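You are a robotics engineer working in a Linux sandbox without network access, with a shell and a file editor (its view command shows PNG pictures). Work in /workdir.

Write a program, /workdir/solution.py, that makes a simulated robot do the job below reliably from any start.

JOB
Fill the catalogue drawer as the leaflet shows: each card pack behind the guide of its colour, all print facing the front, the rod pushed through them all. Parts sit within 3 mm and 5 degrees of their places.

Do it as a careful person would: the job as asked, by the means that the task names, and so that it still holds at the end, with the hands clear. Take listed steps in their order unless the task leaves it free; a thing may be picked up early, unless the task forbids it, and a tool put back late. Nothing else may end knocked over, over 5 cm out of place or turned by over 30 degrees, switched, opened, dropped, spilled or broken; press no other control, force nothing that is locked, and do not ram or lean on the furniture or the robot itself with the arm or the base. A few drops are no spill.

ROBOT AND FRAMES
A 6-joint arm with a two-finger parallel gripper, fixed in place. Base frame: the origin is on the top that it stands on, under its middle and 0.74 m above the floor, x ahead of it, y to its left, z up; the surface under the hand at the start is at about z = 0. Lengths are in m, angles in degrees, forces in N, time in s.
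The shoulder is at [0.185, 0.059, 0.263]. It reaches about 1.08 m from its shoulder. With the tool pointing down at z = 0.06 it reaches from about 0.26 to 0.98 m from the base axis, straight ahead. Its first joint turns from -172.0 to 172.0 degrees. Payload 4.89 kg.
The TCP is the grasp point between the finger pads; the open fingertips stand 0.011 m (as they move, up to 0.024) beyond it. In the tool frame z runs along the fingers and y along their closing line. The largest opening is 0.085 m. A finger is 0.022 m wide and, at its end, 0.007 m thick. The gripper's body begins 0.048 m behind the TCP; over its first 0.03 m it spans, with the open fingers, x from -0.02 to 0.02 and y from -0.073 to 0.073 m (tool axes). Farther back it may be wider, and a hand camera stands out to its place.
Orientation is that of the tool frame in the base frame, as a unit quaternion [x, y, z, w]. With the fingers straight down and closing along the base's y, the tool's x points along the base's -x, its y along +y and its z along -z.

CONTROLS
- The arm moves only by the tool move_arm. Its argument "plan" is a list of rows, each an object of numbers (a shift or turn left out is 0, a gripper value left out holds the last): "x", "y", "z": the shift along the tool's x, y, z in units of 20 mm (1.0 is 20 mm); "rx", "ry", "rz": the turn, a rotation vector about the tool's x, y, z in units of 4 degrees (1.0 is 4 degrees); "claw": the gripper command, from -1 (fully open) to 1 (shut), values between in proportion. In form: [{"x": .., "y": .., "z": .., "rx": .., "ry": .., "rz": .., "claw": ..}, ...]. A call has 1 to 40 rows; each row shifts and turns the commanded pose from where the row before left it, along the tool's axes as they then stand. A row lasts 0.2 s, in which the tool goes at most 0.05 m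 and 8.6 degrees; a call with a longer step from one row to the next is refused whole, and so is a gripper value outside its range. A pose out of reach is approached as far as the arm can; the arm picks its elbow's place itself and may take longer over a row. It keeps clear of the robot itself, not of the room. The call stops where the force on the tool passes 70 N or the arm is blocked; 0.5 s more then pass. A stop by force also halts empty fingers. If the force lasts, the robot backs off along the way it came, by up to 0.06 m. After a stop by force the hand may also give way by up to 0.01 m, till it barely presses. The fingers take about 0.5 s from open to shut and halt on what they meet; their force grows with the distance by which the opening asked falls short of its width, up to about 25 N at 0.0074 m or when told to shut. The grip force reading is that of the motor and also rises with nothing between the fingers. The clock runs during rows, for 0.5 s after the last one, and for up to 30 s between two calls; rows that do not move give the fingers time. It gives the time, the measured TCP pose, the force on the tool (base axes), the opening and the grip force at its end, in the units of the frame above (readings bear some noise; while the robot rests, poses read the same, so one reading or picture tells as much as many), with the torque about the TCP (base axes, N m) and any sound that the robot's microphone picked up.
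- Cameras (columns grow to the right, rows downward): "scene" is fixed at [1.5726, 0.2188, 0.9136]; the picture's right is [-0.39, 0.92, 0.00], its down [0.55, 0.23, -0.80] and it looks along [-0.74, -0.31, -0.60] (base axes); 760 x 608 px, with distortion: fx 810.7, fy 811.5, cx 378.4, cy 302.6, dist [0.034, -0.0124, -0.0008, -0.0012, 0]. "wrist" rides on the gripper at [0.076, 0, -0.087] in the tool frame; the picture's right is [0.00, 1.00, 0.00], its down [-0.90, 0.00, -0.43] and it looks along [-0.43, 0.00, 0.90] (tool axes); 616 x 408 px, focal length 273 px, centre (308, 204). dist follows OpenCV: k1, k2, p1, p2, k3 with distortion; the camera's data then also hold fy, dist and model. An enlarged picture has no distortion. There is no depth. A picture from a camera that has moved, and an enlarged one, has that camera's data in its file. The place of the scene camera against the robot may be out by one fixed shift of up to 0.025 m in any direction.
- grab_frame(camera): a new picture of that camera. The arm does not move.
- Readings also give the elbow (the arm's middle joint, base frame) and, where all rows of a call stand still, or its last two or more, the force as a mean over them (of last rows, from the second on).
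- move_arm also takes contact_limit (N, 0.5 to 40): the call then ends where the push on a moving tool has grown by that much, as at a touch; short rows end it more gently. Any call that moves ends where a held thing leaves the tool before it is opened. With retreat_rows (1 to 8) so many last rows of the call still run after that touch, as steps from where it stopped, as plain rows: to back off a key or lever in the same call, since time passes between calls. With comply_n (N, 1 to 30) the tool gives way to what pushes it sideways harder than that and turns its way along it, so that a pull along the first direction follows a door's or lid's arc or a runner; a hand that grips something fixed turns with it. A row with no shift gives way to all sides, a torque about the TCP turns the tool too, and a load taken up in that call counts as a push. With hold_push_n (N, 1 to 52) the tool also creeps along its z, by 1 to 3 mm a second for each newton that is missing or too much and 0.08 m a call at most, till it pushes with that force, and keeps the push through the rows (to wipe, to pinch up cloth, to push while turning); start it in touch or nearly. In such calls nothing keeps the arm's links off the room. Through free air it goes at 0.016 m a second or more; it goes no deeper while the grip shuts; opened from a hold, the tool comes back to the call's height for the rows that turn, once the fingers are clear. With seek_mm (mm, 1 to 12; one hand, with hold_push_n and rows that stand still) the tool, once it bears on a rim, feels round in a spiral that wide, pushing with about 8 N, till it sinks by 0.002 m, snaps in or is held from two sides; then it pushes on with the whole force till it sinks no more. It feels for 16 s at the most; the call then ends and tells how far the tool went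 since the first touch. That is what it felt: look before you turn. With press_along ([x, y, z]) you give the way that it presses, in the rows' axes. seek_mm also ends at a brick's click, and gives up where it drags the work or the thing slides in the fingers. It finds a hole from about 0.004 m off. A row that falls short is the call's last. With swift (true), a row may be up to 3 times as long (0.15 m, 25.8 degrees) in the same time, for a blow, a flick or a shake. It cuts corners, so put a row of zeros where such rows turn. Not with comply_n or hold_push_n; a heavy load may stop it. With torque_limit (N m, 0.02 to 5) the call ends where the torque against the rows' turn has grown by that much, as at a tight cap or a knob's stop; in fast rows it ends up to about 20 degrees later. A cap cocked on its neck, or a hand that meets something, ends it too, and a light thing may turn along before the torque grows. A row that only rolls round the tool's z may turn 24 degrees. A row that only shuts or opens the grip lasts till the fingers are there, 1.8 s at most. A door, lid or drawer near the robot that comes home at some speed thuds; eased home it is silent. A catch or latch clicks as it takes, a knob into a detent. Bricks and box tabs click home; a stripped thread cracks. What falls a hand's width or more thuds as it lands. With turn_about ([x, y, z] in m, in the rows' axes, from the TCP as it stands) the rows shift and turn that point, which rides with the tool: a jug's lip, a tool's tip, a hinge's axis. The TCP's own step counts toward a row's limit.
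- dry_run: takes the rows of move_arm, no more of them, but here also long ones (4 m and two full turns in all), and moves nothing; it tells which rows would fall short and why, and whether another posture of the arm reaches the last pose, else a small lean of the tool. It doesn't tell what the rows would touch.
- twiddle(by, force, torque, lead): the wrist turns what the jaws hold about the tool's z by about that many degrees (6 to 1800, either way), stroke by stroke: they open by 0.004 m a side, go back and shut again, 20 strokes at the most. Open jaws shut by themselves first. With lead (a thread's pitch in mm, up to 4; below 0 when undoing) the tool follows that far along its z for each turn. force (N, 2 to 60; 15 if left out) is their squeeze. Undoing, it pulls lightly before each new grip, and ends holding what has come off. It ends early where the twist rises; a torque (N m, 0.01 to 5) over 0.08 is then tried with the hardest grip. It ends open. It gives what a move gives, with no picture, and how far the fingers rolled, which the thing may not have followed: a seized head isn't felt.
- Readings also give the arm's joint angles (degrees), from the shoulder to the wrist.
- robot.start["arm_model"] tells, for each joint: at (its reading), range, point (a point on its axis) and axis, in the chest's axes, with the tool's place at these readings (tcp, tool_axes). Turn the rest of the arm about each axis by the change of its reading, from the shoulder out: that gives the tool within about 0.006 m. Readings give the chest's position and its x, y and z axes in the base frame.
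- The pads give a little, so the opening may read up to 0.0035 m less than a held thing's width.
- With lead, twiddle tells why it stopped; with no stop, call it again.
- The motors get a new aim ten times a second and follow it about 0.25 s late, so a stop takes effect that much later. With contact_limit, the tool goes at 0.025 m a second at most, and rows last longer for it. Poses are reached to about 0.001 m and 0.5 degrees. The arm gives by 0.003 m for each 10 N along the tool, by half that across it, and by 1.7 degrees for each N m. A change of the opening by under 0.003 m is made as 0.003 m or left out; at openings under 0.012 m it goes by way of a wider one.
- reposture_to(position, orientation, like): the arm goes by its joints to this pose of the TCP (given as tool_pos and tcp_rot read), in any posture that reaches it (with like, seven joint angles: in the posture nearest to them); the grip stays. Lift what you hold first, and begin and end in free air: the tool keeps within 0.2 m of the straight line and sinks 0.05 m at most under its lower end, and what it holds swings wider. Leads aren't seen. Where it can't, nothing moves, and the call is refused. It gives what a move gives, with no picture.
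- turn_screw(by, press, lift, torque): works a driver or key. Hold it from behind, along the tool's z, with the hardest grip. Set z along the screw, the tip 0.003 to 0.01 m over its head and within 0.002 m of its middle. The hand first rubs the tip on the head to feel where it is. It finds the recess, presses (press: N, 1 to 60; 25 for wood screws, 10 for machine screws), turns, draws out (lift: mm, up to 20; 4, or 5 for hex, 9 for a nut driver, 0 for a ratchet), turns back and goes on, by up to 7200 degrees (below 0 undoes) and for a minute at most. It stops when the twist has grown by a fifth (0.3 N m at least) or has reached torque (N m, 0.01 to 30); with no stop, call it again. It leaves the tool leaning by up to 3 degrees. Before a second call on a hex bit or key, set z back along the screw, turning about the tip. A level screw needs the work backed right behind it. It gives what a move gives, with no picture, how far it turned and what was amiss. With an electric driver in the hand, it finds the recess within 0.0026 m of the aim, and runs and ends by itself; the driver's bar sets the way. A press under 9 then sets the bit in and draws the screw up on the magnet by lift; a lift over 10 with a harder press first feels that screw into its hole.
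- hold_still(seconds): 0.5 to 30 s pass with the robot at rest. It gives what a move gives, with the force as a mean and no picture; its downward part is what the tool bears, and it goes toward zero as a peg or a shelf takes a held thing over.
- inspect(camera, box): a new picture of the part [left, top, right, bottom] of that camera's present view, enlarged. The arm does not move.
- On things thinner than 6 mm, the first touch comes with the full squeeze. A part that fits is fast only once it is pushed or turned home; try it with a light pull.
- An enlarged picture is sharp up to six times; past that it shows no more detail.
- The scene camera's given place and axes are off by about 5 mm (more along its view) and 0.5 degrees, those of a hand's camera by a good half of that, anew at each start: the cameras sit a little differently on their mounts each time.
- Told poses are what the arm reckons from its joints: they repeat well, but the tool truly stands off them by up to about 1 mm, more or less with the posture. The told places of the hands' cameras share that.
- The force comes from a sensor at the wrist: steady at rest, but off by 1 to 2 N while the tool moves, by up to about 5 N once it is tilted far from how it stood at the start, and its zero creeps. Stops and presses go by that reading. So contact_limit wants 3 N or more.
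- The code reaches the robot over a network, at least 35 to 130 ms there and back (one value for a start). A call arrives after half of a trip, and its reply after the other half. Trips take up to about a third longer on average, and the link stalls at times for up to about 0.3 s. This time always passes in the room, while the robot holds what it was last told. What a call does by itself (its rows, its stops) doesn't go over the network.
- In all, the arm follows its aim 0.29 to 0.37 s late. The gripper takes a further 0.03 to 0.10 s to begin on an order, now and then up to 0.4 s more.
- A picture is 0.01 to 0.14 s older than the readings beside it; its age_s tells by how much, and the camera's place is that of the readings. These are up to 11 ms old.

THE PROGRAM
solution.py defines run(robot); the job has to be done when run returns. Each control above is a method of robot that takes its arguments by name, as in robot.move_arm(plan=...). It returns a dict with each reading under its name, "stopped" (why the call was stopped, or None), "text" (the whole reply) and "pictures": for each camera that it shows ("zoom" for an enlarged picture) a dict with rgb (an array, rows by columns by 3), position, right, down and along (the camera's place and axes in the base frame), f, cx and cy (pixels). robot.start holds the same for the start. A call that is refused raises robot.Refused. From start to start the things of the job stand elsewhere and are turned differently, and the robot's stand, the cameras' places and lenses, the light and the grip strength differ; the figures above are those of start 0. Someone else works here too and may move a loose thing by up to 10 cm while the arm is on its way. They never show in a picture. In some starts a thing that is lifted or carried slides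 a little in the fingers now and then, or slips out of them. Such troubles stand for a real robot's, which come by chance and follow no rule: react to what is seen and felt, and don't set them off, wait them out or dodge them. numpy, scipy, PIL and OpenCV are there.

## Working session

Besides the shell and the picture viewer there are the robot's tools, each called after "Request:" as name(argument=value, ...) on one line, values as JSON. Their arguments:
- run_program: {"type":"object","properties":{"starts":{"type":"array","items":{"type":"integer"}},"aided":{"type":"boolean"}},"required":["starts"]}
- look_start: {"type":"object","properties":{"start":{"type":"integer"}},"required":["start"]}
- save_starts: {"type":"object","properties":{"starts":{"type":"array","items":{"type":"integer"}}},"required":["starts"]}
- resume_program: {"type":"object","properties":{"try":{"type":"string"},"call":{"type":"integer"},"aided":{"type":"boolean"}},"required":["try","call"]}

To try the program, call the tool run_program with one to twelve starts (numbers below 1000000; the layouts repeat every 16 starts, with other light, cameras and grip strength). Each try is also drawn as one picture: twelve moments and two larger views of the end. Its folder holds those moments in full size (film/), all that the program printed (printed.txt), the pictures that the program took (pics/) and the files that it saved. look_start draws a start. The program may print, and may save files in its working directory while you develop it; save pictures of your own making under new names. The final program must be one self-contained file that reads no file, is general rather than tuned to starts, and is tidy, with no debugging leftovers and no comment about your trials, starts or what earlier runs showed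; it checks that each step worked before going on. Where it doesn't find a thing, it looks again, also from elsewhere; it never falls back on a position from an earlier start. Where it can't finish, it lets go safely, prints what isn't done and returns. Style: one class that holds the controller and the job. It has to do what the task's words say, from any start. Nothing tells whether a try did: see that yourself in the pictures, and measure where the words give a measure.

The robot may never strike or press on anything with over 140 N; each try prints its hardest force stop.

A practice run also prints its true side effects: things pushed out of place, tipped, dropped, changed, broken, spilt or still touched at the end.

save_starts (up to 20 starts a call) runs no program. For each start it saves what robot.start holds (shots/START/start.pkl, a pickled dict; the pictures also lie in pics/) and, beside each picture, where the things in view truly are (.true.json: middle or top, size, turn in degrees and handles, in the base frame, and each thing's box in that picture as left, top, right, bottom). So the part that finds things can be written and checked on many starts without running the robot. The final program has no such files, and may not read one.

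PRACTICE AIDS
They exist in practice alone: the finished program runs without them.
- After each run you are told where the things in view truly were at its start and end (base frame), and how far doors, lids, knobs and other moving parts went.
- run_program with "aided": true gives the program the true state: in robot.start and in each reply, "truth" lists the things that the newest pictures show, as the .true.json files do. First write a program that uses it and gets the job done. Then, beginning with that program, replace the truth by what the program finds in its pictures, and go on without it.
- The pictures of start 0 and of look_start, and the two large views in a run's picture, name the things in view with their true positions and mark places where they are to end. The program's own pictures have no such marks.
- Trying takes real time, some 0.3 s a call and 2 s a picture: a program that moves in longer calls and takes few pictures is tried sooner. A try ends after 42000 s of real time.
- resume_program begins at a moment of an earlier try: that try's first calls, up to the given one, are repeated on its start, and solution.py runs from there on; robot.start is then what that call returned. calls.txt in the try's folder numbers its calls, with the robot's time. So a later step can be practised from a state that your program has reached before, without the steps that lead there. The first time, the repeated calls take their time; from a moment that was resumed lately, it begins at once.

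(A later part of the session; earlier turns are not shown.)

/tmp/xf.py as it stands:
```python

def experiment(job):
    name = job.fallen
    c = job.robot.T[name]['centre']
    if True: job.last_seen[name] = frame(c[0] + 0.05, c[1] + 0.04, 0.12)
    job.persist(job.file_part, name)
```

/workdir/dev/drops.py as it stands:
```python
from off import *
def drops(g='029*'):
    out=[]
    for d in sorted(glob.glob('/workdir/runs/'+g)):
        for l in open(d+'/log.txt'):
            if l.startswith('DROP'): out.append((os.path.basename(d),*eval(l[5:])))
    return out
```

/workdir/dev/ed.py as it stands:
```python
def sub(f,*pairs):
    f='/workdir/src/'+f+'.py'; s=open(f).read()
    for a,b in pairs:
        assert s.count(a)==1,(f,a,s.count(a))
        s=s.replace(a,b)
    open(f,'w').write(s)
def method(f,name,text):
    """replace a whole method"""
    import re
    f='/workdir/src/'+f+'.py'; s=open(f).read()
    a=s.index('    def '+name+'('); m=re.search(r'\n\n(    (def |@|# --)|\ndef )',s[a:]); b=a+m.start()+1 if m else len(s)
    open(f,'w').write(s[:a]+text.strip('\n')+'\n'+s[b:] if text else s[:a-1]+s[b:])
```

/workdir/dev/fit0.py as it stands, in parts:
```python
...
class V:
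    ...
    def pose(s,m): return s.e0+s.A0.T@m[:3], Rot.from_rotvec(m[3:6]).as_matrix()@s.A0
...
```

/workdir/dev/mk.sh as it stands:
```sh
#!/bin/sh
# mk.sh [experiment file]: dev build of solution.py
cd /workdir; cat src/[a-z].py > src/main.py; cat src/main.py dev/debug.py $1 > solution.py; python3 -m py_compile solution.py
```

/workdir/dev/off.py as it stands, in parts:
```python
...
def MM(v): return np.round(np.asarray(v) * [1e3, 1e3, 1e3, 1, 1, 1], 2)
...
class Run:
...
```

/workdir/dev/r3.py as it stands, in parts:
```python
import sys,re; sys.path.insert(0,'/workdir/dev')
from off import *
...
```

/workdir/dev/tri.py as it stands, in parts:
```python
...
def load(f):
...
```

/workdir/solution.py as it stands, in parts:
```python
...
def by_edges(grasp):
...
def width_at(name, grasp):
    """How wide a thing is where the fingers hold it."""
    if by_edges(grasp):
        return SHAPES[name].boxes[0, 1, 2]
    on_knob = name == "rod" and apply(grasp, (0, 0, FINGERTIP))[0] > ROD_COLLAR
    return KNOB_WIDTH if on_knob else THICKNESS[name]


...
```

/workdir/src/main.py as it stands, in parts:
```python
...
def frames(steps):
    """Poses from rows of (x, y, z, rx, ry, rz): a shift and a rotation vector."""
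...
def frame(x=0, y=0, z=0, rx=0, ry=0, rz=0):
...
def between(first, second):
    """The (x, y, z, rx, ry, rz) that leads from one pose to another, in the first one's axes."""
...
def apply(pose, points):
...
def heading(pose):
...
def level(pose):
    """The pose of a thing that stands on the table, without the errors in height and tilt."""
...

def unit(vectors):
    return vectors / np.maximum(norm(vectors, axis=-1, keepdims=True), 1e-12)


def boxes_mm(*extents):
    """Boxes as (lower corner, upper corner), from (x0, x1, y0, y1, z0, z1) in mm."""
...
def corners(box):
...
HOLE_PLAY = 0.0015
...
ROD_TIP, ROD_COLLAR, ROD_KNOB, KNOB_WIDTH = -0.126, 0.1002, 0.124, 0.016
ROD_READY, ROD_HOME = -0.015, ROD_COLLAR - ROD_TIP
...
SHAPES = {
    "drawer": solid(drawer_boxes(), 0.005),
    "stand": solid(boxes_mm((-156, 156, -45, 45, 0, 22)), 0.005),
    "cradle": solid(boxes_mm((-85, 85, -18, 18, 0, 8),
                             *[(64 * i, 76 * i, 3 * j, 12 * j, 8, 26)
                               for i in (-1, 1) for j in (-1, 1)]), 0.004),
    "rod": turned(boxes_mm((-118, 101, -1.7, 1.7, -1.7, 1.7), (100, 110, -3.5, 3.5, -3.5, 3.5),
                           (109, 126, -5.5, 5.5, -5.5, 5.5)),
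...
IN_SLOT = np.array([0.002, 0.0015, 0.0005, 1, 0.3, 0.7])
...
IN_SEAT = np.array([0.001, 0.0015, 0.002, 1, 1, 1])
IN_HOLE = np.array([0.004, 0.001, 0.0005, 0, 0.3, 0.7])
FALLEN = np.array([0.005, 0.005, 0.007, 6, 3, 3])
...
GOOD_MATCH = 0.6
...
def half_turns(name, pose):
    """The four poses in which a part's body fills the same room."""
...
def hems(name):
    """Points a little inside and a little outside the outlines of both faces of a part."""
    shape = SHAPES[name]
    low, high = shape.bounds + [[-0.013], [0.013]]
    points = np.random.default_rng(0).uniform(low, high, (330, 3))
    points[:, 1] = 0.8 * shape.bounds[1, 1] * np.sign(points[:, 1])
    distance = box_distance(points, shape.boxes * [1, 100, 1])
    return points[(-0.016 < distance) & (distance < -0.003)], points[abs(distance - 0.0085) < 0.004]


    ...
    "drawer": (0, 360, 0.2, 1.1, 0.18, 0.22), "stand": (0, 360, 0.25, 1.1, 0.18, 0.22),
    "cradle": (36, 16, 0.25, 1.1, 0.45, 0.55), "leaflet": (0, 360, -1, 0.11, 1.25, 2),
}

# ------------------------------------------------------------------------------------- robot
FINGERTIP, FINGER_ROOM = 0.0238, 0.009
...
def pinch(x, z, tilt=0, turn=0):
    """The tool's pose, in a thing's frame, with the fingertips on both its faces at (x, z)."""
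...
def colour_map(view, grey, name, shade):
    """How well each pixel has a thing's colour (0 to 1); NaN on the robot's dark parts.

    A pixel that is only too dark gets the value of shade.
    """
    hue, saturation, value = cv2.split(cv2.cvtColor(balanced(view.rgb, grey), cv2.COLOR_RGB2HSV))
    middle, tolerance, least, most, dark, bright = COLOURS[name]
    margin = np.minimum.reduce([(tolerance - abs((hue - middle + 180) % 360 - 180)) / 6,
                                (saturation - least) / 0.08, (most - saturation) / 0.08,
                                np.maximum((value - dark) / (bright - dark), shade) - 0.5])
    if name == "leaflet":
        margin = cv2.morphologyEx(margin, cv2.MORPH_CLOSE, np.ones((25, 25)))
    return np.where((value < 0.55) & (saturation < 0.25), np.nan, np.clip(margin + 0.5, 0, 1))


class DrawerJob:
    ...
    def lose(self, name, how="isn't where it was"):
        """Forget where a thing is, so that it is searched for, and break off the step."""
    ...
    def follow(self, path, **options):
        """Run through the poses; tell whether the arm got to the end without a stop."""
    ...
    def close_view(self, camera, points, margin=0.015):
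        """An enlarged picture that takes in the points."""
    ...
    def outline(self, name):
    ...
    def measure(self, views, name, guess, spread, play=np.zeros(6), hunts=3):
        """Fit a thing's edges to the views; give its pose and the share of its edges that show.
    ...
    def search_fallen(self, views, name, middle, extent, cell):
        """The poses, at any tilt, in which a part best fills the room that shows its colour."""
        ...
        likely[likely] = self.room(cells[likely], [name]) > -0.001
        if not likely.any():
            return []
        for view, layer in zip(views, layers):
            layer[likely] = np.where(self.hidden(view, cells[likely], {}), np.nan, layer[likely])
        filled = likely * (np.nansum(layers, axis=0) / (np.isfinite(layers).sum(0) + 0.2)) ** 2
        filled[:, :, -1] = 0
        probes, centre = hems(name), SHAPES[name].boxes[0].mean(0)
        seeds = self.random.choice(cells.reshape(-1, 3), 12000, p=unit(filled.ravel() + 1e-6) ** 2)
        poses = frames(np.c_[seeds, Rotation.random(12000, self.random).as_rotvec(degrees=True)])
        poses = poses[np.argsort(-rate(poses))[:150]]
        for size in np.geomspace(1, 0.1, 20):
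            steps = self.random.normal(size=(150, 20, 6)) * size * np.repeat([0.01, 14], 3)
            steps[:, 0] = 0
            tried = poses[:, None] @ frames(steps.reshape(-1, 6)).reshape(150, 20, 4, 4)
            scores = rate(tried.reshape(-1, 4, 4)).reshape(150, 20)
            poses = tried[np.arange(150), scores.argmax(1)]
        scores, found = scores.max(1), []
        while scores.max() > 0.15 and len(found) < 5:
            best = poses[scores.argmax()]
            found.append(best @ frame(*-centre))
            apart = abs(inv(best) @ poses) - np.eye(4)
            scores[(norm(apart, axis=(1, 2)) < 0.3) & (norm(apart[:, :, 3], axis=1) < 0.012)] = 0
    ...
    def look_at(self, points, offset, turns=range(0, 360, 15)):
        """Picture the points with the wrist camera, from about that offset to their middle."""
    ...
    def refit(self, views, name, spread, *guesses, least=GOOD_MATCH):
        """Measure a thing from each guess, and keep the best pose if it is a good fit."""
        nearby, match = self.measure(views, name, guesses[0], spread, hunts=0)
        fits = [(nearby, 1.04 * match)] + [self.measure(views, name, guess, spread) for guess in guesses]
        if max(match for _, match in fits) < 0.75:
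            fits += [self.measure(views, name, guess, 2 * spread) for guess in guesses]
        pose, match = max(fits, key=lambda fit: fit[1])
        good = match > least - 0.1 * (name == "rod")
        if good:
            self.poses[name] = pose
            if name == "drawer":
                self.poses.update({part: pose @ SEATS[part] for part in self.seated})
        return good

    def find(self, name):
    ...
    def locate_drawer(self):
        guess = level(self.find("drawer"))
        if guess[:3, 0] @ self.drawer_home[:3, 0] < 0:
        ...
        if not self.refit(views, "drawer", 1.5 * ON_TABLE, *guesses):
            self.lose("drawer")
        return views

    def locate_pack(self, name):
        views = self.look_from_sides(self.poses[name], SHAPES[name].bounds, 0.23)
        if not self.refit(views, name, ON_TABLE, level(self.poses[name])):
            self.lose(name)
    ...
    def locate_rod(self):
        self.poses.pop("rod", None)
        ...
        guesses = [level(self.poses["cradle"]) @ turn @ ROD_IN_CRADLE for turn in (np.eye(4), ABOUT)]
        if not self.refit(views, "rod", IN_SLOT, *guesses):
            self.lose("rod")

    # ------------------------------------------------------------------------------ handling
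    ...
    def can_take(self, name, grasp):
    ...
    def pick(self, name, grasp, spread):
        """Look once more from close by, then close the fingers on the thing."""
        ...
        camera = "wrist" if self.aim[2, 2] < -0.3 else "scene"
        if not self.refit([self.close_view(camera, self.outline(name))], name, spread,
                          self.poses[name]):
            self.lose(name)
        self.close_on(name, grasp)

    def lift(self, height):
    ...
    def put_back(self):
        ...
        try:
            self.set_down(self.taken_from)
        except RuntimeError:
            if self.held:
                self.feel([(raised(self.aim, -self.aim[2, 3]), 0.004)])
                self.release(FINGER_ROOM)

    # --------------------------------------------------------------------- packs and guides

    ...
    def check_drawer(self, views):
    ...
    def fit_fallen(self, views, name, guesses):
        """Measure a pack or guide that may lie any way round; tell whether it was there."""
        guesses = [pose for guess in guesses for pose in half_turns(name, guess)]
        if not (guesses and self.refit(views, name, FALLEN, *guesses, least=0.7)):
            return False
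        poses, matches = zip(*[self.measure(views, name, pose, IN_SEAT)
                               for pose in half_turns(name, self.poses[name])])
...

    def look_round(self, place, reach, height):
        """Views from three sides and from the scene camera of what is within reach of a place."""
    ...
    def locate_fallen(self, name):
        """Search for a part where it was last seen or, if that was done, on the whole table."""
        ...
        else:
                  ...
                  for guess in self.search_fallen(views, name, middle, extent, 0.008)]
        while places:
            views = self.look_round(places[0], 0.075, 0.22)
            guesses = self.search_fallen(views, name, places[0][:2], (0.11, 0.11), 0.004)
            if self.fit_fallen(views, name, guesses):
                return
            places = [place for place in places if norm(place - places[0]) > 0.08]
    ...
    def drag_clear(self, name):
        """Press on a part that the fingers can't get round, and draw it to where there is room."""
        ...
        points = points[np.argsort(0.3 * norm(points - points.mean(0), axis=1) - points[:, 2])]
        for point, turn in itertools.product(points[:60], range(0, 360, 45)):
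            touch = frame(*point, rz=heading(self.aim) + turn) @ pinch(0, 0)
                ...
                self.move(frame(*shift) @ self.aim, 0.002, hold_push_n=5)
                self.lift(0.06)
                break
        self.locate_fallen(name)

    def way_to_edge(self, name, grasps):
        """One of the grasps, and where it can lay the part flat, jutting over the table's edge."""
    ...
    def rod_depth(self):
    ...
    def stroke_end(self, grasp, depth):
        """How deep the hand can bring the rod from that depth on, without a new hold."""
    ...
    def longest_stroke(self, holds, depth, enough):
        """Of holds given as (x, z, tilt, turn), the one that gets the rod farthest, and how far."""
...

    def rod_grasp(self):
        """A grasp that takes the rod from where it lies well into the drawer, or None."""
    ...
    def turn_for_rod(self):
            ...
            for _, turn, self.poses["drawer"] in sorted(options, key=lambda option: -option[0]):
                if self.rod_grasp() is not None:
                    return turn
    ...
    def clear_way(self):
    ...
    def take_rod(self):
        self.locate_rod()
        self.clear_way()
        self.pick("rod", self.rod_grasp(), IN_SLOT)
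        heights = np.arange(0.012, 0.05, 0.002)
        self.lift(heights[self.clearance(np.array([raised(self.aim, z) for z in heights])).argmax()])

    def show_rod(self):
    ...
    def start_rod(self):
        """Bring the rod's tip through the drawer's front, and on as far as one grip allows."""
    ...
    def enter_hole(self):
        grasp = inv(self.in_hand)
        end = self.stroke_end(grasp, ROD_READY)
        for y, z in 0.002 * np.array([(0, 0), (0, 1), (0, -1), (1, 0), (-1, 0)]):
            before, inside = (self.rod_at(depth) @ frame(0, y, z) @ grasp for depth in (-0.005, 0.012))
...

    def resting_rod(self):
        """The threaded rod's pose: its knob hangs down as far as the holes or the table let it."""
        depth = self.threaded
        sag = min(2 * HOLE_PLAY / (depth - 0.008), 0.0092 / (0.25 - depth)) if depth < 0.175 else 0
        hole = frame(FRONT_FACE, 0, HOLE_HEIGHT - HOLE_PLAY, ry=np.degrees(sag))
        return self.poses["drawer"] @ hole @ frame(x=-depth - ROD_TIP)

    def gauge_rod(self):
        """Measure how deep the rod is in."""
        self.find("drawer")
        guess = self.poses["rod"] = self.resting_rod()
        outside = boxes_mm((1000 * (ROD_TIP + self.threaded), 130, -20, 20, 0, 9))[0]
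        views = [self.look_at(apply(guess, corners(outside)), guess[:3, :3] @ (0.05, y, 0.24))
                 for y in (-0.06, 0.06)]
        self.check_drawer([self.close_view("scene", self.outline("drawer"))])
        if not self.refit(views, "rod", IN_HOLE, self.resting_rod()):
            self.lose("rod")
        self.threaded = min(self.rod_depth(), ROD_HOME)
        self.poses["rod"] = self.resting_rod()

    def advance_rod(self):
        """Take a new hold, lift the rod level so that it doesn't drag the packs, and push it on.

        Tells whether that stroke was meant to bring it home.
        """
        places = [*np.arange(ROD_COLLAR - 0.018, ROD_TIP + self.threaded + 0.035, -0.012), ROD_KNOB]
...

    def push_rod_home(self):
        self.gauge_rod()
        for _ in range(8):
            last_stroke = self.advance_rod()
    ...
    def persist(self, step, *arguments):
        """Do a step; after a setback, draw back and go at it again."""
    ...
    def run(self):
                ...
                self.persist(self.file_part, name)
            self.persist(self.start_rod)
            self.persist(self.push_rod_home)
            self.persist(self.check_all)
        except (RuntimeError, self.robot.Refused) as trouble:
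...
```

```bash
cd /workdir && cat > /tmp/e.py <<'EOF'
import sys; sys.path.insert(0,'/workdir/dev')
from ed import *
sub('a',
("boxes_mm((-118, 101, -1.7, 1.7, -1.7, 1.7)","boxes_mm((-118, 118, -1.7, 1.7, -1.7, 1.7)"),
('''def unit(vectors):''','''def unrolled(pose):
    """The pose of a round thing, rolled about its length so that y is level."""
    return frame(*pose[:3, 3], rz=heading(pose)) @ frame(ry=-np.degrees(np.arcsin(pose[2, 0])))


def unit(vectors):'''),
('''    """Points a little inside and a little outside the outlines of both faces of a part."""
''','''    """Points a little inside and a little outside the outlines of a part."""
    if name == "rod":
        axis = frames([(x, 0, 0, 20000 * x, 0, 0) for x in np.linspace(ROD_TIP, ROD_KNOB, 50)])
        return axis[:, :3, 3], axis[:, :3, 3] + 0.016 * axis[:, :3, 1]
'''),
('''    "cradle": (36, 16, 0.25, 1.1, 0.45, 0.55), "leaflet": (0, 360, -1, 0.11, 1.25, 2),
''','''    "cradle": (36, 16, 0.25, 1.1, 0.45, 0.55), "leaflet": (0, 360, -1, 0.11, 1.25, 2),
    "rod": (47, 8.5, 0.38, 0.7, 0.6, 0.8),
'''),
('''        margin = cv2.morphologyEx(margin, cv2.MORPH_CLOSE, np.ones((25, 25)))
''','''        margin = cv2.morphologyEx(margin, cv2.MORPH_CLOSE, np.ones((25, 25)))
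    if name == "rod":
        margin = cv2.dilate(margin, np.ones((7, 7)))
'''))
sub('b',
('''        seeds = self.random.choice(cells.reshape(-1, 3), 12000, p=unit(filled.ravel() + 1e-6) ** 2)
        poses = frames(np.c_[seeds, Rotation.random(12000, self.random).as_rotvec(degrees=True)])
''','''        seeds = self.random.choice(cells.reshape(-1, 3), 12000, p=unit(filled.ravel() + 1e-6) ** 2)
        poses = frames(np.c_[seeds, Rotation.random(12000, self.random).as_rotvec(degrees=True)])
        # Half of the first guesses point along the line to another coloured place.
        poses[::2, :3, 0] = unit(seeds[1::2] - seeds[::2] + 1e-3 * poses[::2, :3, 0])
        poses[:, :3, 1] = unit(np.cross(poses[:, :3, 2], poses[:, :3, 0]))
        poses[:, :3, 2] = np.cross(poses[:, :3, 0], poses[:, :3, 1])
'''),
('''        good = match > least - 0.1 * (name == "rod")
        if good:
''','''        if match > least:
'''),
('''        return good
''','''        return match > least
'''),
('''        if not self.refit(views, "rod", IN_SLOT, *guesses):
            self.lose("rod")
''','''        if "rod" in self.last_seen or not self.refit(views, "rod", IN_SLOT, *guesses):
            self.locate_fallen("rod")
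'''),
('''            self.lose("drawer")
        return views
''','''            self.lose("drawer")
        if "drawer" in self.last_seen:
            moved = self.poses["drawer"] @ inv(self.last_seen.pop("drawer"))
            self.drawer_home = level(moved @ self.drawer_home)
        return views
'''))
sub('c',
('''        if not self.refit([self.close_view(camera, self.outline(name))], name, spread,
                          self.poses[name]):
''','''        if not self.refit([self.close_view(camera, self.outline(name))], name, spread,
                          self.poses[name], least=0.5 if name == "rod" else GOOD_MATCH):
'''))
sub('d',
('''        """Measure a pack or guide that may lie any way round; tell whether it was there."""
        guesses = [pose for guess in guesses for pose in half_turns(name, guess)]
        if not (guesses and self.refit(views, name, FALLEN, *guesses, least=0.7)):
            return False
''','''        """Measure a part that may lie any way round; tell whether it was there."""
        guesses = [pose for guess in guesses for pose in half_turns(name, guess)]
        if name == "rod":
            return self.refit(views, name, FALLEN, *map(unrolled, guesses))
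        if not self.refit(views, name, FALLEN, *guesses, least=0.7):
            return False
'''),
('''        while places:
            views = self.look_round(places[0], 0.075, 0.22)
            guesses = self.search_fallen(views, name, places[0][:2], (0.11, 0.11), 0.004)
            if self.fit_fallen(views, name, guesses):
''','''        reach = SHAPES[name].bounds[1, 0] + 0.01
        while places:
            views = self.look_round(places[0], reach, 0.22)
            guesses = self.search_fallen(views, name, places[0][:2], [reach + 0.035] * 2, 0.004)
            if guesses and self.fit_fallen(views, name, guesses):
'''))
method('e','rod_grasp','''
    def rod_holds(self):
        """The holds that can take the rod from where it lies, as deep as there is room for."""
        for depth in (0.006, 0.004, 0.0028, 0.002):
            holds = itertools.product(np.arange(-0.03, 0.045, 0.008), [-depth], range(0, -31, -5), (180, 0))
            holds = [hold for hold in holds if self.can_take("rod", pinch(*hold))]
            if len(holds) > 15:
                break
        return holds

    def rod_grasp(self, holds):
        """Of the holds, one that takes the rod well into the drawer, or None."""
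        grasp, end = self.longest_stroke(holds, ROD_READY, 0.11) if holds else (None, 0)
        return grasp if end > 0.04 else None
''')
sub('e',
("if self.rod_grasp() is not None:","if self.rod_grasp(self.rod_holds()) is not None:"),
('''        self.locate_rod()
        self.clear_way()
        self.pick("rod", self.rod_grasp(), IN_SLOT)
''','''        self.locate_rod()
        if not self.rod_holds():
            self.drag_clear("rod")
        self.clear_way()
        self.pick("rod", self.rod_grasp(self.rod_holds()), IN_SLOT)
'''),
('''        except RuntimeError:
            self.follow(way[norm(way - self.aim, axis=(1, 2)).argmin()::-1])
            raise
''','''        except RuntimeError:
            if self.held:
                self.threaded = 0.0
                self.follow(way[norm(way - self.aim, axis=(1, 2)).argmin()::-1])
            raise
'''),
('''        end = self.stroke_end(grasp, ROD_READY)
''','''        end = self.threaded = self.stroke_end(grasp, ROD_READY)
'''),
('''    def resting_rod(self):
        """The threaded rod's pose: its knob hangs down as far as the holes or the table let it."""
        depth = self.threaded
        sag = min(2 * HOLE_PLAY / (depth - 0.008), 0.0092 / (0.25 - depth)) if depth < 0.175 else 0
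''','''    def resting_rod(self, depth):
        """The threaded rod's pose: its knob hangs down as far as the holes or the table let it."""
        sag = min(2 * HOLE_PLAY / max(depth - 0.008, 0.008), 0.0092 / (0.25 - depth)) * (depth < 0.175)
'''),
('''    def push_rod_home(self):
        self.gauge_rod()
''','''    def thread_rod(self):
        if self.threaded <= 0:
            self.start_rod()
        self.gauge_rod()
'''),
('''            self.persist(self.start_rod)
            self.persist(self.push_rod_home)
''','''            self.persist(self.thread_rod)
'''))
method('e','gauge_rod','''
    def gauge_rod(self):
        """Measure how deep the rod is in: about where it was left or, failing that, anywhere."""
        if "drawer" not in self.poses:
            self.locate_drawer()
        for depths in ([self.threaded], np.linspace(0.015, ROD_HOME, 15)):
            guess = self.poses["rod"] = self.resting_rod(depths[0])
            outside = boxes_mm((1000 * (ROD_TIP + depths[0]), 130, -20, 20, 0, 9))[0]
            views = [self.look_at(apply(guess, corners(outside)), guess[:3, :3] @ (0.05, y, 0.24))
                     for y in (-0.06, 0.06)]
            self.check_drawer([self.close_view("scene", self.outline("drawer"))])
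            if self.refit(views, "rod", IN_HOLE, *map(self.resting_rod, depths)):
                self.threaded = min(self.rod_depth(), ROD_HOME)
                self.poses["rod"] = self.resting_rod(self.threaded)
                return
        self.threaded = 0.0
        self.lose("rod")
''')
EOF
python3 /tmp/e.py && cat > dev/r4.py <<'EOF'
import sys,time; sys.path.insert(0,'/workdir/dev')
from drops import *
from multiprocessing import Pool
F=pickle.load(open('/workdir/dev/rods.pkl','rb')); D=drops('04[01]*')
def one(k):
    d,name,u,ns,at,t=D[k]; T=F[k]; r=Run(d); j=r.at(ns[-1]); j.random=np.random.default_rng(k); V=r.views(*ns[4:]); W=r.views(*ns[:4]); j.poses.pop(name,None)
    c=T[:3,3]; t=time.time()
    G=j.search_fallen(W,name,at,(.27,.27),.008); w=[round(norm(g[:3,3]-c)*1e3) for g in G]
    G=j.search_fallen(V,name,c[:2],(.171,.171),.004); w2=[round(norm(g[:3,3]-c)*1e3) for g in G]
    if not (G and j.fit_fallen(V,name,G)): return f'{d} {w} {w2} FAIL'
    e=MM(between(unrolled(T),j.poses[name])); m=j.measure(V,name,j.poses[name],IN_SEAT,hunts=0)[1]; t=time.time()-t
    H=j.rod_holds(); g=j.rod_grasp(H)
    return f'{d} {w} {w2} err {norm(e[:3]):.1f} {norm(e[3:]):.1f} m {m:.2f} {t:.0f}s holds {len(H)} {None if g is None else (apply(g,(0,0,FINGERTIP))*1e3,g[:3,2])}'
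with Pool(2) as p: print('\n'.join(p.map(one,range(len(D)))))
EOF
python3 dev/r4.py
```

```text
040_start47 [46, 40, 44, 18, 10] [11, 19, 14, 7, 7] err 0.0 0.4 m 0.86 21s holds 52 (array([42.,  0., -6.]), array([ 0.26, -0.  , -0.97]))
041_start61 [6, 1, 5, 2, 12] [1, 4, 3, 3, 5] err 1.4 0.7 m 0.69 35s holds 4 (array([34.,  0., -2.]), array([ 0.,  0., -1.]))
041_start80 [5, 6, 8, 5, 8] [3, 0, 1, 2, 3] err 0.1 0.0 m 0.85 19s holds 108 (array([ 2.,  0., -6.]), array([ 0.09,  0.  , -1.  ]))
041_start82 [5, 13, 18, 11, 9] [4, 8, 3, 14, 4] err 0.1 0.1 m 0.76 19s holds 26 None
041_start83 [5, 2, 6, 4, 11] [3, 2, 10, 6, 3] err 0.1 0.0 m 0.70 37s holds 20 (array([-6.,  0., -4.]), array([ 0.,  0., -1.]))
041_start84 [7, 9, 7, 1, 8] [0, 3, 3, 7, 2] err 0.0 0.0 m 0.85 19s holds 79 (array([ 2.,  0., -6.]), array([ 0.09,  0.  , -1.  ]))
041_start85 [1, 16, 4, 6, 13] [5, 5, 2, 2, 8] err 0.1 0.0 m 0.77 19s holds 0 None
041_start88 [8, 8, 6, 11, 11] [4, 4, 4, 6, 2] err 0.0 0.0 m 0.75 18s holds 38 (array([42.,  0., -4.]), array([ 0.17,  0.  , -0.98]))
041_start91 [5, 5, 5, 4, 12] [5, 2, 8, 3, 2] err 0.0 0.0 m 0.76 8s holds 42 (array([26.,  0., -6.]), array([ 0.,  0., -1.]))
```

View /tmp/o2.png

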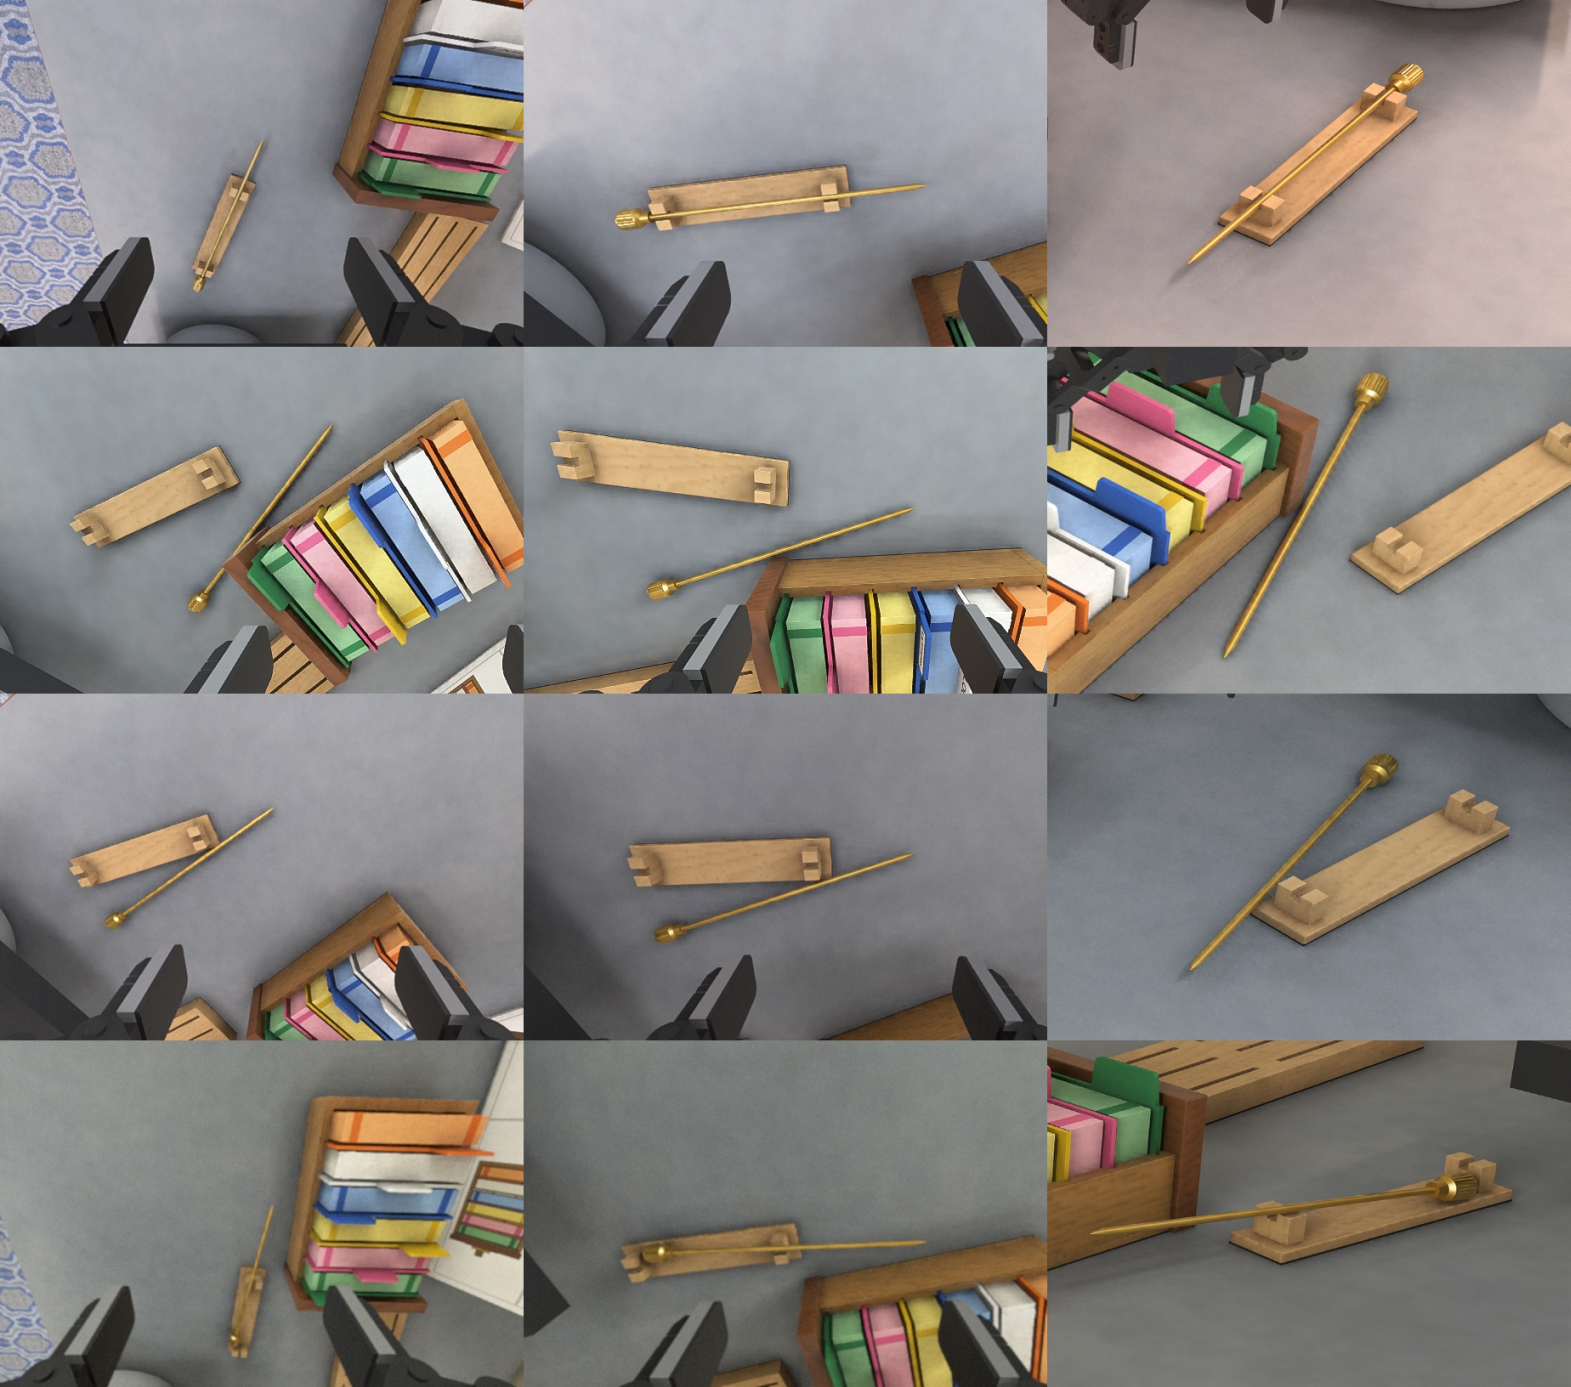

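```bash
cd /workdir && cat > /tmp/e.py <<'EOF'
import sys; sys.path.insert(0,'/workdir/dev')
from ed import *
method('e','rod_holds','''
    def rod_holds(self):
        """The holds that can take the rod from where it lies; shallow ones only if need be."""
        holds = []
        for z in (-0.006, -0.002, 0.001):
            options = itertools.product(np.arange(-0.03, 0.045, 0.008), [z], range(0, -31, -5), (180, 0))
            if len(holds) < 50:
                holds += [hold for hold in options if self.can_take("rod", pinch(*hold))]
        return holds
''')
sub('c',
('''        if by_edges(grasp):
            # The fingertips have to touch what the part lies on, and go deeper as they close.
''','''        if by_edges(grasp) or name == "rod" and apply(grasp, (0, 0, FINGERTIP))[2] > -0.003:
            # The fingertips have to touch what the part lies on, and go deeper as they close.
'''))
EOF
python3 /tmp/e.py; cat > dev/rodfall.py <<'EOF'
# multi-resume build: recovers the fallen rod
import sys,os,pickle,base64; sys.path.insert(0,'/workdir/dev')
from drops import drops
open('/tmp/xf.py','w').write('''
def experiment(job):
    job.last_seen['rod'] = frame(*job.at, 0.1)
    job.persist(job.thread_rod)
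    job.persist(job.check_all)
    print(len(job.seated))
''')
os.system('cd /workdir; dev/mk.sh /tmp/xf.py')
out=[]
for i,(d,name,u,ns,at,t) in enumerate(drops('04[01]*')):
    st=[s for s in pickle.load(open(f'/workdir/runs/{d}/states.pkl','rb')) if s['n']==ns[-1]][0]
    st['at']=at
    out.append(st)
open('/workdir/solution.py','a').write(f"\nRESUME={base64.b64encode(pickle.dumps(out))!r}\n")
EOF
python3 dev/rodfall.py; tail -2 runs/041_start85/calls.txt
```

```text
372 663.0 s inspect
373 663.1 s inspect
```

Request:
resume_program(try="041_start85", call=373, aided=true)

```text
start 85: the program ran to its end; ended at 1168 s after 232 calls; force stops 0; side effects: none; picture: runs/042_start85/film.png
truly, at the start (base frame, m): catalogue drawer middle [0.486, -0.33, 0.044], turned 175.0 degrees; green card pack middle [0.752, -0.359, 0.038], turned -179.0 degrees; green guide board middle [0.102, -0.348, 0.053], turned 178.0 degrees; pink card pack middle [0.828, -0.147, 0.038], turned -17.0 degrees; pink guide board middle [0.263, -0.324, 0.053], turned 178.0 degrees; yellow card pack middle [0.736, -0.412, 0.038], turned 174.0 degrees; yellow guide board middle [0.261, -0.384, 0.053], turned 178.0 degrees; blue card pack middle [0.888, -0.5, 0.038], turned -178.0 degrees; blue guide board middle [0.103, -0.318, 0.053], turned 178.0 degrees; white card pack middle [0.717, -0.241, 0.038], turned 36.0 degrees; white guide board middle [0.101, -0.378, 0.053], turned 178.0 degrees; orange card pack middle [0.897, -0.324, 0.038], turned 13.0 degrees; orange guide board middle [0.262, -0.354, 0.053], turned 178.0 degrees; brass drawer rod middle [0.369, -0.134, 0.022], turned 158.0 degrees; rod cradle middle [0.35, -0.126, 0.013], turned 158.0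 degrees
truly, at the end (base frame, m): catalogue drawer middle [0.483, -0.315, 0.044], turned 168.0 degrees; green card pack middle [0.412, -0.301, 0.044], turned -102.0 degrees; green guide board middle [0.396, -0.298, 0.054], turned -102.0 degrees; pink card pack middle [0.444, -0.307, 0.044], turned -101.0 degrees; pink guide board middle [0.428, -0.304, 0.054], turned -102.0 degrees; yellow card pack middle [0.477, -0.314, 0.044], turned -102.0 degrees; yellow guide board middle [0.46, -0.311, 0.054], turned -102.0 degrees; blue card pack middle [0.511, -0.321, 0.044], turned -102.0 degrees; blue guide board middle [0.493, -0.317, 0.054], turned -102.0 degrees; white card pack middle [0.542, -0.328, 0.044], turned -102.0 degrees; white guide board middle [0.525, -0.324, 0.054], turned -102.0 degrees; orange card pack middle [0.575, -0.333, 0.044], turned -101.0 degrees; orange guide board middle [0.558, -0.331, 0.054], turned -102.0 degrees; brass drawer rod middle [0.399, -0.212, 0.005], turned -177.0 degrees; leaflet middle [0.483, -0.601, 0.133], turned -179.0 degrees; rod cradle middle [0.35, -0.126, 0.013], turned 158.0 degrees
Trying again: there is no room for the rod in front of the drawer.
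Trying again: there is no room for the rod in front of the drawer.
Trying again: there is no room for the rod in front of the drawer.
Trying again: there is no room for the rod in front of the drawer.
 the rod in front of the drawer")
RuntimeError: there is no room for the rod in front of the drawer
```

```bash
cd /workdir && grep -vE "^measure" runs/042_start85/log.txt | head -50 | cut -c1-200
```

```text
> thread_rod [] (after call 0)
> start_rod [] (after call 0)
> take_rod [] (after call 0)
> locate_rod [] (after call 0)
  #1 t=665 move 5  p=[ 380.  -178.4  148.3] w=84.9 F=[-1.2, -1.0, 0.0] M=[0.14, -0.16, 0.02]   
  #3 t=669 move 15  p=[ 408.4 -108.9  148.6] w=84.9 F=[-1.1, -1.2, 0.4] M=[0.15, -0.16, 0.02]   
> locate_fallen ['rod'] (after call 4)
  #5 t=670 move 1  p=[ 408.4 -109.1  148.6] w=84.9 F=[-1.0, -1.5, 0.0] M=[0.19, -0.13, 0.01]   
  #6 t=672 move 7  p=[ 498.3 -216.1  253.5] w=84.9 F=[-1.1, -1.0, 0.0] M=[0.12, -0.15, 0.01]   
  #8 t=675 move 9  p=[ 306.7 -235.1  253.1] w=84.9 F=[-0.9, -0.8, -0.1] M=[0.1, -0.13, 0.01]   
  #10 t=679 move 15  p=[ 474.5 -336.3  253.2] w=84.9 F=[-1.2, -0.8, 0.3] M=[0.07, -0.16, 0.02]   
search_fallen rod n 5 ERR [-6.9 -0.8 -1.5] yaw -1.3 tilt 15 cpu 0.5
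  #13 t=685 move 22  p=[ 443.9 -210.7  137.7] w=84.9 F=[-1.5, -1.1, 0.9] M=[0.14, -0.21, 0.03]   
  #15 t=688 move 9  p=[ 325.1 -236.8  137.8] w=84.9 F=[-1.0, -0.6, 0.1] M=[0.08, -0.13, 0.01]   
  #17 t=692 move 15  p=[ 462.3 -271.5  137.4] w=84.9 F=[-1.1, -0.5, 0.7] M=[0.05, -0.15, 0.02]   
search_fallen rod n 5 ERR [-8.2  0.7  1.8] yaw -0.0 tilt 15 cpu 0.7
> fit_fallen ['rod'] (after call 19)
< fit_fallen True
> drag_clear ['rod'] (after call 19)
> locate_fallen ['rod'] (after call 19)
  #20 t=700 move 1  p=[ 462.  -271.2  137.4] w=84.9 F=[-1.2, -0.6, 0.5] M=[0.06, -0.16, 0.02]   
> survey [] (after call 20)
  #21 t=702 move 6  p=[ 462.1 -271.3  330.8] w=84.9 F=[-1.7, -0.7, -0.2] M=[0.08, -0.23, 0.02]   
  #22 t=703 move 1  p=[ 462.1 -271.3  330.8] w=84.9 F=[-1.8, -0.6, -0.2] M=[0.07, -0.25, 0.02]   
  #23 t=705 move 7  p=[ 268.1 -432.7  331.3] w=84.9 F=[-1.1, -0.6, 0.5] M=[0.08, -0.16, 0.01]   
  #25 t=708 move 12  p=[ 745.9 -410.4  330.4] w=84.9 F=[-0.9, -1.0, 0.4] M=[0.11, -0.12, 0.02]   
  #27 t=713 move 21  p=[ 756.6 -195.   330.9] w=84.9 F=[-1.8, -1.1, 0.1] M=[0.15, -0.26, 0.02]   
  #29 t=716 move 11  p=[ 340.7 -225.4  330.4] w=84.9 F=[-0.7, -0.7, -0.3] M=[0.08, -0.1, 0.02]   
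search_fallen rod n 5 ERR [-7.4 -1.1  0.6] yaw -0.6 tilt 15 cpu 0.7
  #32 t=720 move 8  p=[ 451.2 -221.3  139.5] w=84.9 F=[-1.2, -0.8, 0.7] M=[0.08, -0.15, 0.03]   
  #34 t=722 move 9  p=[ 330.2 -224.2  139.7] w=84.9 F=[-0.8, -1.1, 0.1] M=[0.15, -0.09, 0.01]   
  #36 t=726 move 15  p=[ 447.8 -272.3  139.6] w=84.9 F=[-1.2, -0.4, 0.3] M=[0.02, -0.17, 0.03]   
search_fallen rod n 5 ERR [-8.9 -0.  -1.6] yaw 0.2 tilt 15 cpu 0.7
> fit_fallen ['rod'] (after call 38)
< fit_fallen True
> clear_way [] (after call 38)
> locate_drawer [] (after call 38)
  #39 t=737 move 17  p=[ 527.  -274.6  218.2] w=84.9 F=[-1.7, -0.4, -0.4] M=[0.02, -0.24, 0.02]   
  #41 t=742 move 17  p=[ 513.3 -374.2  218.1] w=84.9 F=[-1.1, -0.3, 0.4] M=[0.03, -0.14, 0.02]   
! clear_way: RuntimeError('there is no room for the rod in front of the drawer')
! take_rod: RuntimeError('there is no room for the rod in front of the drawer')
! start_rod: RuntimeError('there is no room for the rod in front of the drawer')
! thread_rod: RuntimeError('there is no room for the rod in front of the drawer')
  #43 t=758 move 2  p=[ 513.2 -374.   230.9] w=84.9 F=[-0.7, -0.6, -0.2] M=[0.07, -0.09, 0.01]   
> thread_rod [] (after call 43)
> start_rod [] (after call 43)
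> take_rod [] (after call 43)
> locate_rod [] (after call 43)
  #44 t=760 move 7  p=[ 379.2 -178.4  148.6] w=84.9 F=[-1.2, -1.0, 0.0] M=[0.13, -0.18, 0.02]   
  #46 t=764 move 15  p=[ 407.9 -108.9  148.5] w=84.9 F=[-1.2, -0.7, 0.0] M=[0.07, -0.18, 0.01]   
```

```bash
cd /workdir && cat > /tmp/e.py <<'EOF'
import sys; sys.path.insert(0,'/workdir/dev')
from ed import *
sub('d',
("itertools.product(points[:60], range(0, 360, 45))","itertools.product(points[::2], range(0, 360, 45))"),
('''                self.lift(0.06)
                break
        self.locate_fallen(name)
''','''                self.lift(0.06)
                break
        self.last_seen[name] = pose
        self.locate_fallen(name)
'''))
EOF
python3 /tmp/e.py; python3 dev/rodfall.py
```

```text
(no output)
```

Request:
resume_program(try="041_start85", call=373, aided=true)

```text
start 85: the program ran to its end; ended at 1251 s after 242 calls; force stops 0; side effects: none; picture: runs/043_start85/film.png
truly, at the start (base frame, m): catalogue drawer middle [0.486, -0.33, 0.044], turned 175.0 degrees; green card pack middle [0.752, -0.359, 0.038], turned -179.0 degrees; green guide board middle [0.102, -0.348, 0.053], turned 178.0 degrees; pink card pack middle [0.828, -0.147, 0.038], turned -17.0 degrees; pink guide board middle [0.263, -0.324, 0.053], turned 178.0 degrees; yellow card pack middle [0.736, -0.412, 0.038], turned 174.0 degrees; yellow guide board middle [0.261, -0.384, 0.053], turned 178.0 degrees; blue card pack middle [0.888, -0.5, 0.038], turned -178.0 degrees; blue guide board middle [0.103, -0.318, 0.053], turned 178.0 degrees; white card pack middle [0.717, -0.241, 0.038], turned 36.0 degrees; white guide board middle [0.101, -0.378, 0.053], turned 178.0 degrees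; orange card pack middle [0.897, -0.324, 0.038], turned 13.0 degrees; orange guide board middle [0.262, -0.354, 0.053], turned 178.0 degrees; brass drawer rod middle [0.369, -0.134, 0.022], turned 158.0 degrees; rod cradle middle [0.35, -0.126, 0.013], turned 158.0 degrees
truly, at the end (base frame, m): catalogue drawer middle [0.483, -0.315, 0.044], turned 168.0 degrees; green card pack middle [0.412, -0.301, 0.044], turned -102.0 degrees; green guide board middle [0.396, -0.298, 0.054], turned -102.0 degrees; pink card pack middle [0.444, -0.307, 0.044], turned -101.0 degrees; pink guide board middle [0.428, -0.304, 0.054], turned -102.0 degrees; yellow card pack middle [0.477, -0.314, 0.044], turned -102.0 degrees; yellow guide board middle [0.46, -0.311, 0.054], turned -102.0 degrees; blue card pack middle [0.511, -0.321, 0.044], turned -102.0 degrees; blue guide board middle [0.493, -0.317, 0.054], turned -102.0 degrees; white card pack middle [0.542, -0.328, 0.044], turned -102.0 degrees; white guide board middle [0.525, -0.324, 0.054], turned -102.0 degrees; orange card pack middle [0.575, -0.333, 0.044], turned -101.0 degrees; orange guide board middle [0.558, -0.331, 0.054], turned -102.0 degrees; brass drawer rod middle [0.46, -0.191, 0.005], turned -179.0 degrees; leaflet middle [0.483, -0.601, 0.133], turned -179.0 degrees; rod cradle middle [0.35, -0.126, 0.013], turned 158.0 degrees
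Trying again: there is no room for the rod in front of the drawer.
Trying again: there is no room for the rod in front of the drawer.
Trying again: there is no room for the rod in front of the drawer.
Trying again: there is no room for the rod in front of the drawer.
 the rod in front of the drawer")
RuntimeError: there is no room for the rod in front of the drawer
```

Request:
resume_program(try="041_start82", call=368, aided=true)

```text
start 82: the program ran to its end; ended at 1055 s after 188 calls; force stops 0; side effects: none; picture: runs/044_start82/film.png
truly, at the start (base frame, m): catalogue drawer middle [0.462, -0.297, 0.044], turned 176.0 degrees; green card pack middle [0.677, -0.296, 0.038], turned 165.0 degrees; green guide board middle [0.081, -0.295, 0.053], turned 178.0 degrees; pink card pack middle [0.85, -0.113, 0.038], turned 58.0 degrees; pink guide board middle [0.242, -0.272, 0.053], turned 178.0 degrees; yellow card pack middle [0.667, -0.383, 0.038], turned 178.0 degrees; yellow guide board middle [0.239, -0.332, 0.053], turned 178.0 degrees; blue card pack middle [0.927, -0.363, 0.038], turned 170.0 degrees; blue guide board middle [0.082, -0.265, 0.053], turned 178.0 degrees; white card pack middle [0.681, -0.103, 0.038], turned 162.0 degrees; white guide board middle [0.079, -0.325, 0.053], turned 178.0 degrees; orange card pack middle [0.755, -0.204, 0.038], turned -176.0 degrees; orange guide board middle [0.24, -0.302, 0.053], turned 178.0 degrees; brass drawer rod middle [0.329, -0.045, 0.022], turned -156.0 degrees; leaflet middle [0.621, -0.535, 0.133], turned -175.0 degrees
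truly, at the end (base frame, m): catalogue drawer middle [0.459, -0.27, 0.044], turned 164.0 degrees; green card pack middle [0.391, -0.251, 0.044], turned -106.0 degrees; green guide board middle [0.374, -0.246, 0.054], turned -106.0 degrees; pink card pack middle [0.422, -0.26, 0.044], turned -106.0 degrees; pink guide board middle [0.405, -0.255, 0.054], turned -106.0 degrees; yellow card pack middle [0.454, -0.268, 0.044], turned -106.0 degrees; yellow guide board middle [0.437, -0.264, 0.054], turned -106.0 degrees; blue card pack middle [0.485, -0.278, 0.044], turned -106.0 degrees; blue guide board middle [0.47, -0.272, 0.054], turned -106.0 degrees; white card pack middle [0.518, -0.286, 0.044], turned -106.0 degrees; white guide board middle [0.501, -0.282, 0.054], turned -106.0 degrees; orange card pack middle [0.55, -0.295, 0.044], turned -106.0 degrees; orange guide board middle [0.533, -0.291, 0.054], turned -106.0 degrees; leaflet middle [0.621, -0.535, 0.133], turned -175.0 degrees; rod cradle middle [0.31, -0.053, 0.013], turned -156.0 degrees; slotted stand middle [0.16, -0.299, 0.011], turned 178.0 degrees
Trying again: the rod doesn't go into its hole.
Trying again: the rod doesn't go into its hole.
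Trying again: the rod doesn't go into its hole.
Trying again: the rod doesn't go into its hole.
13
```

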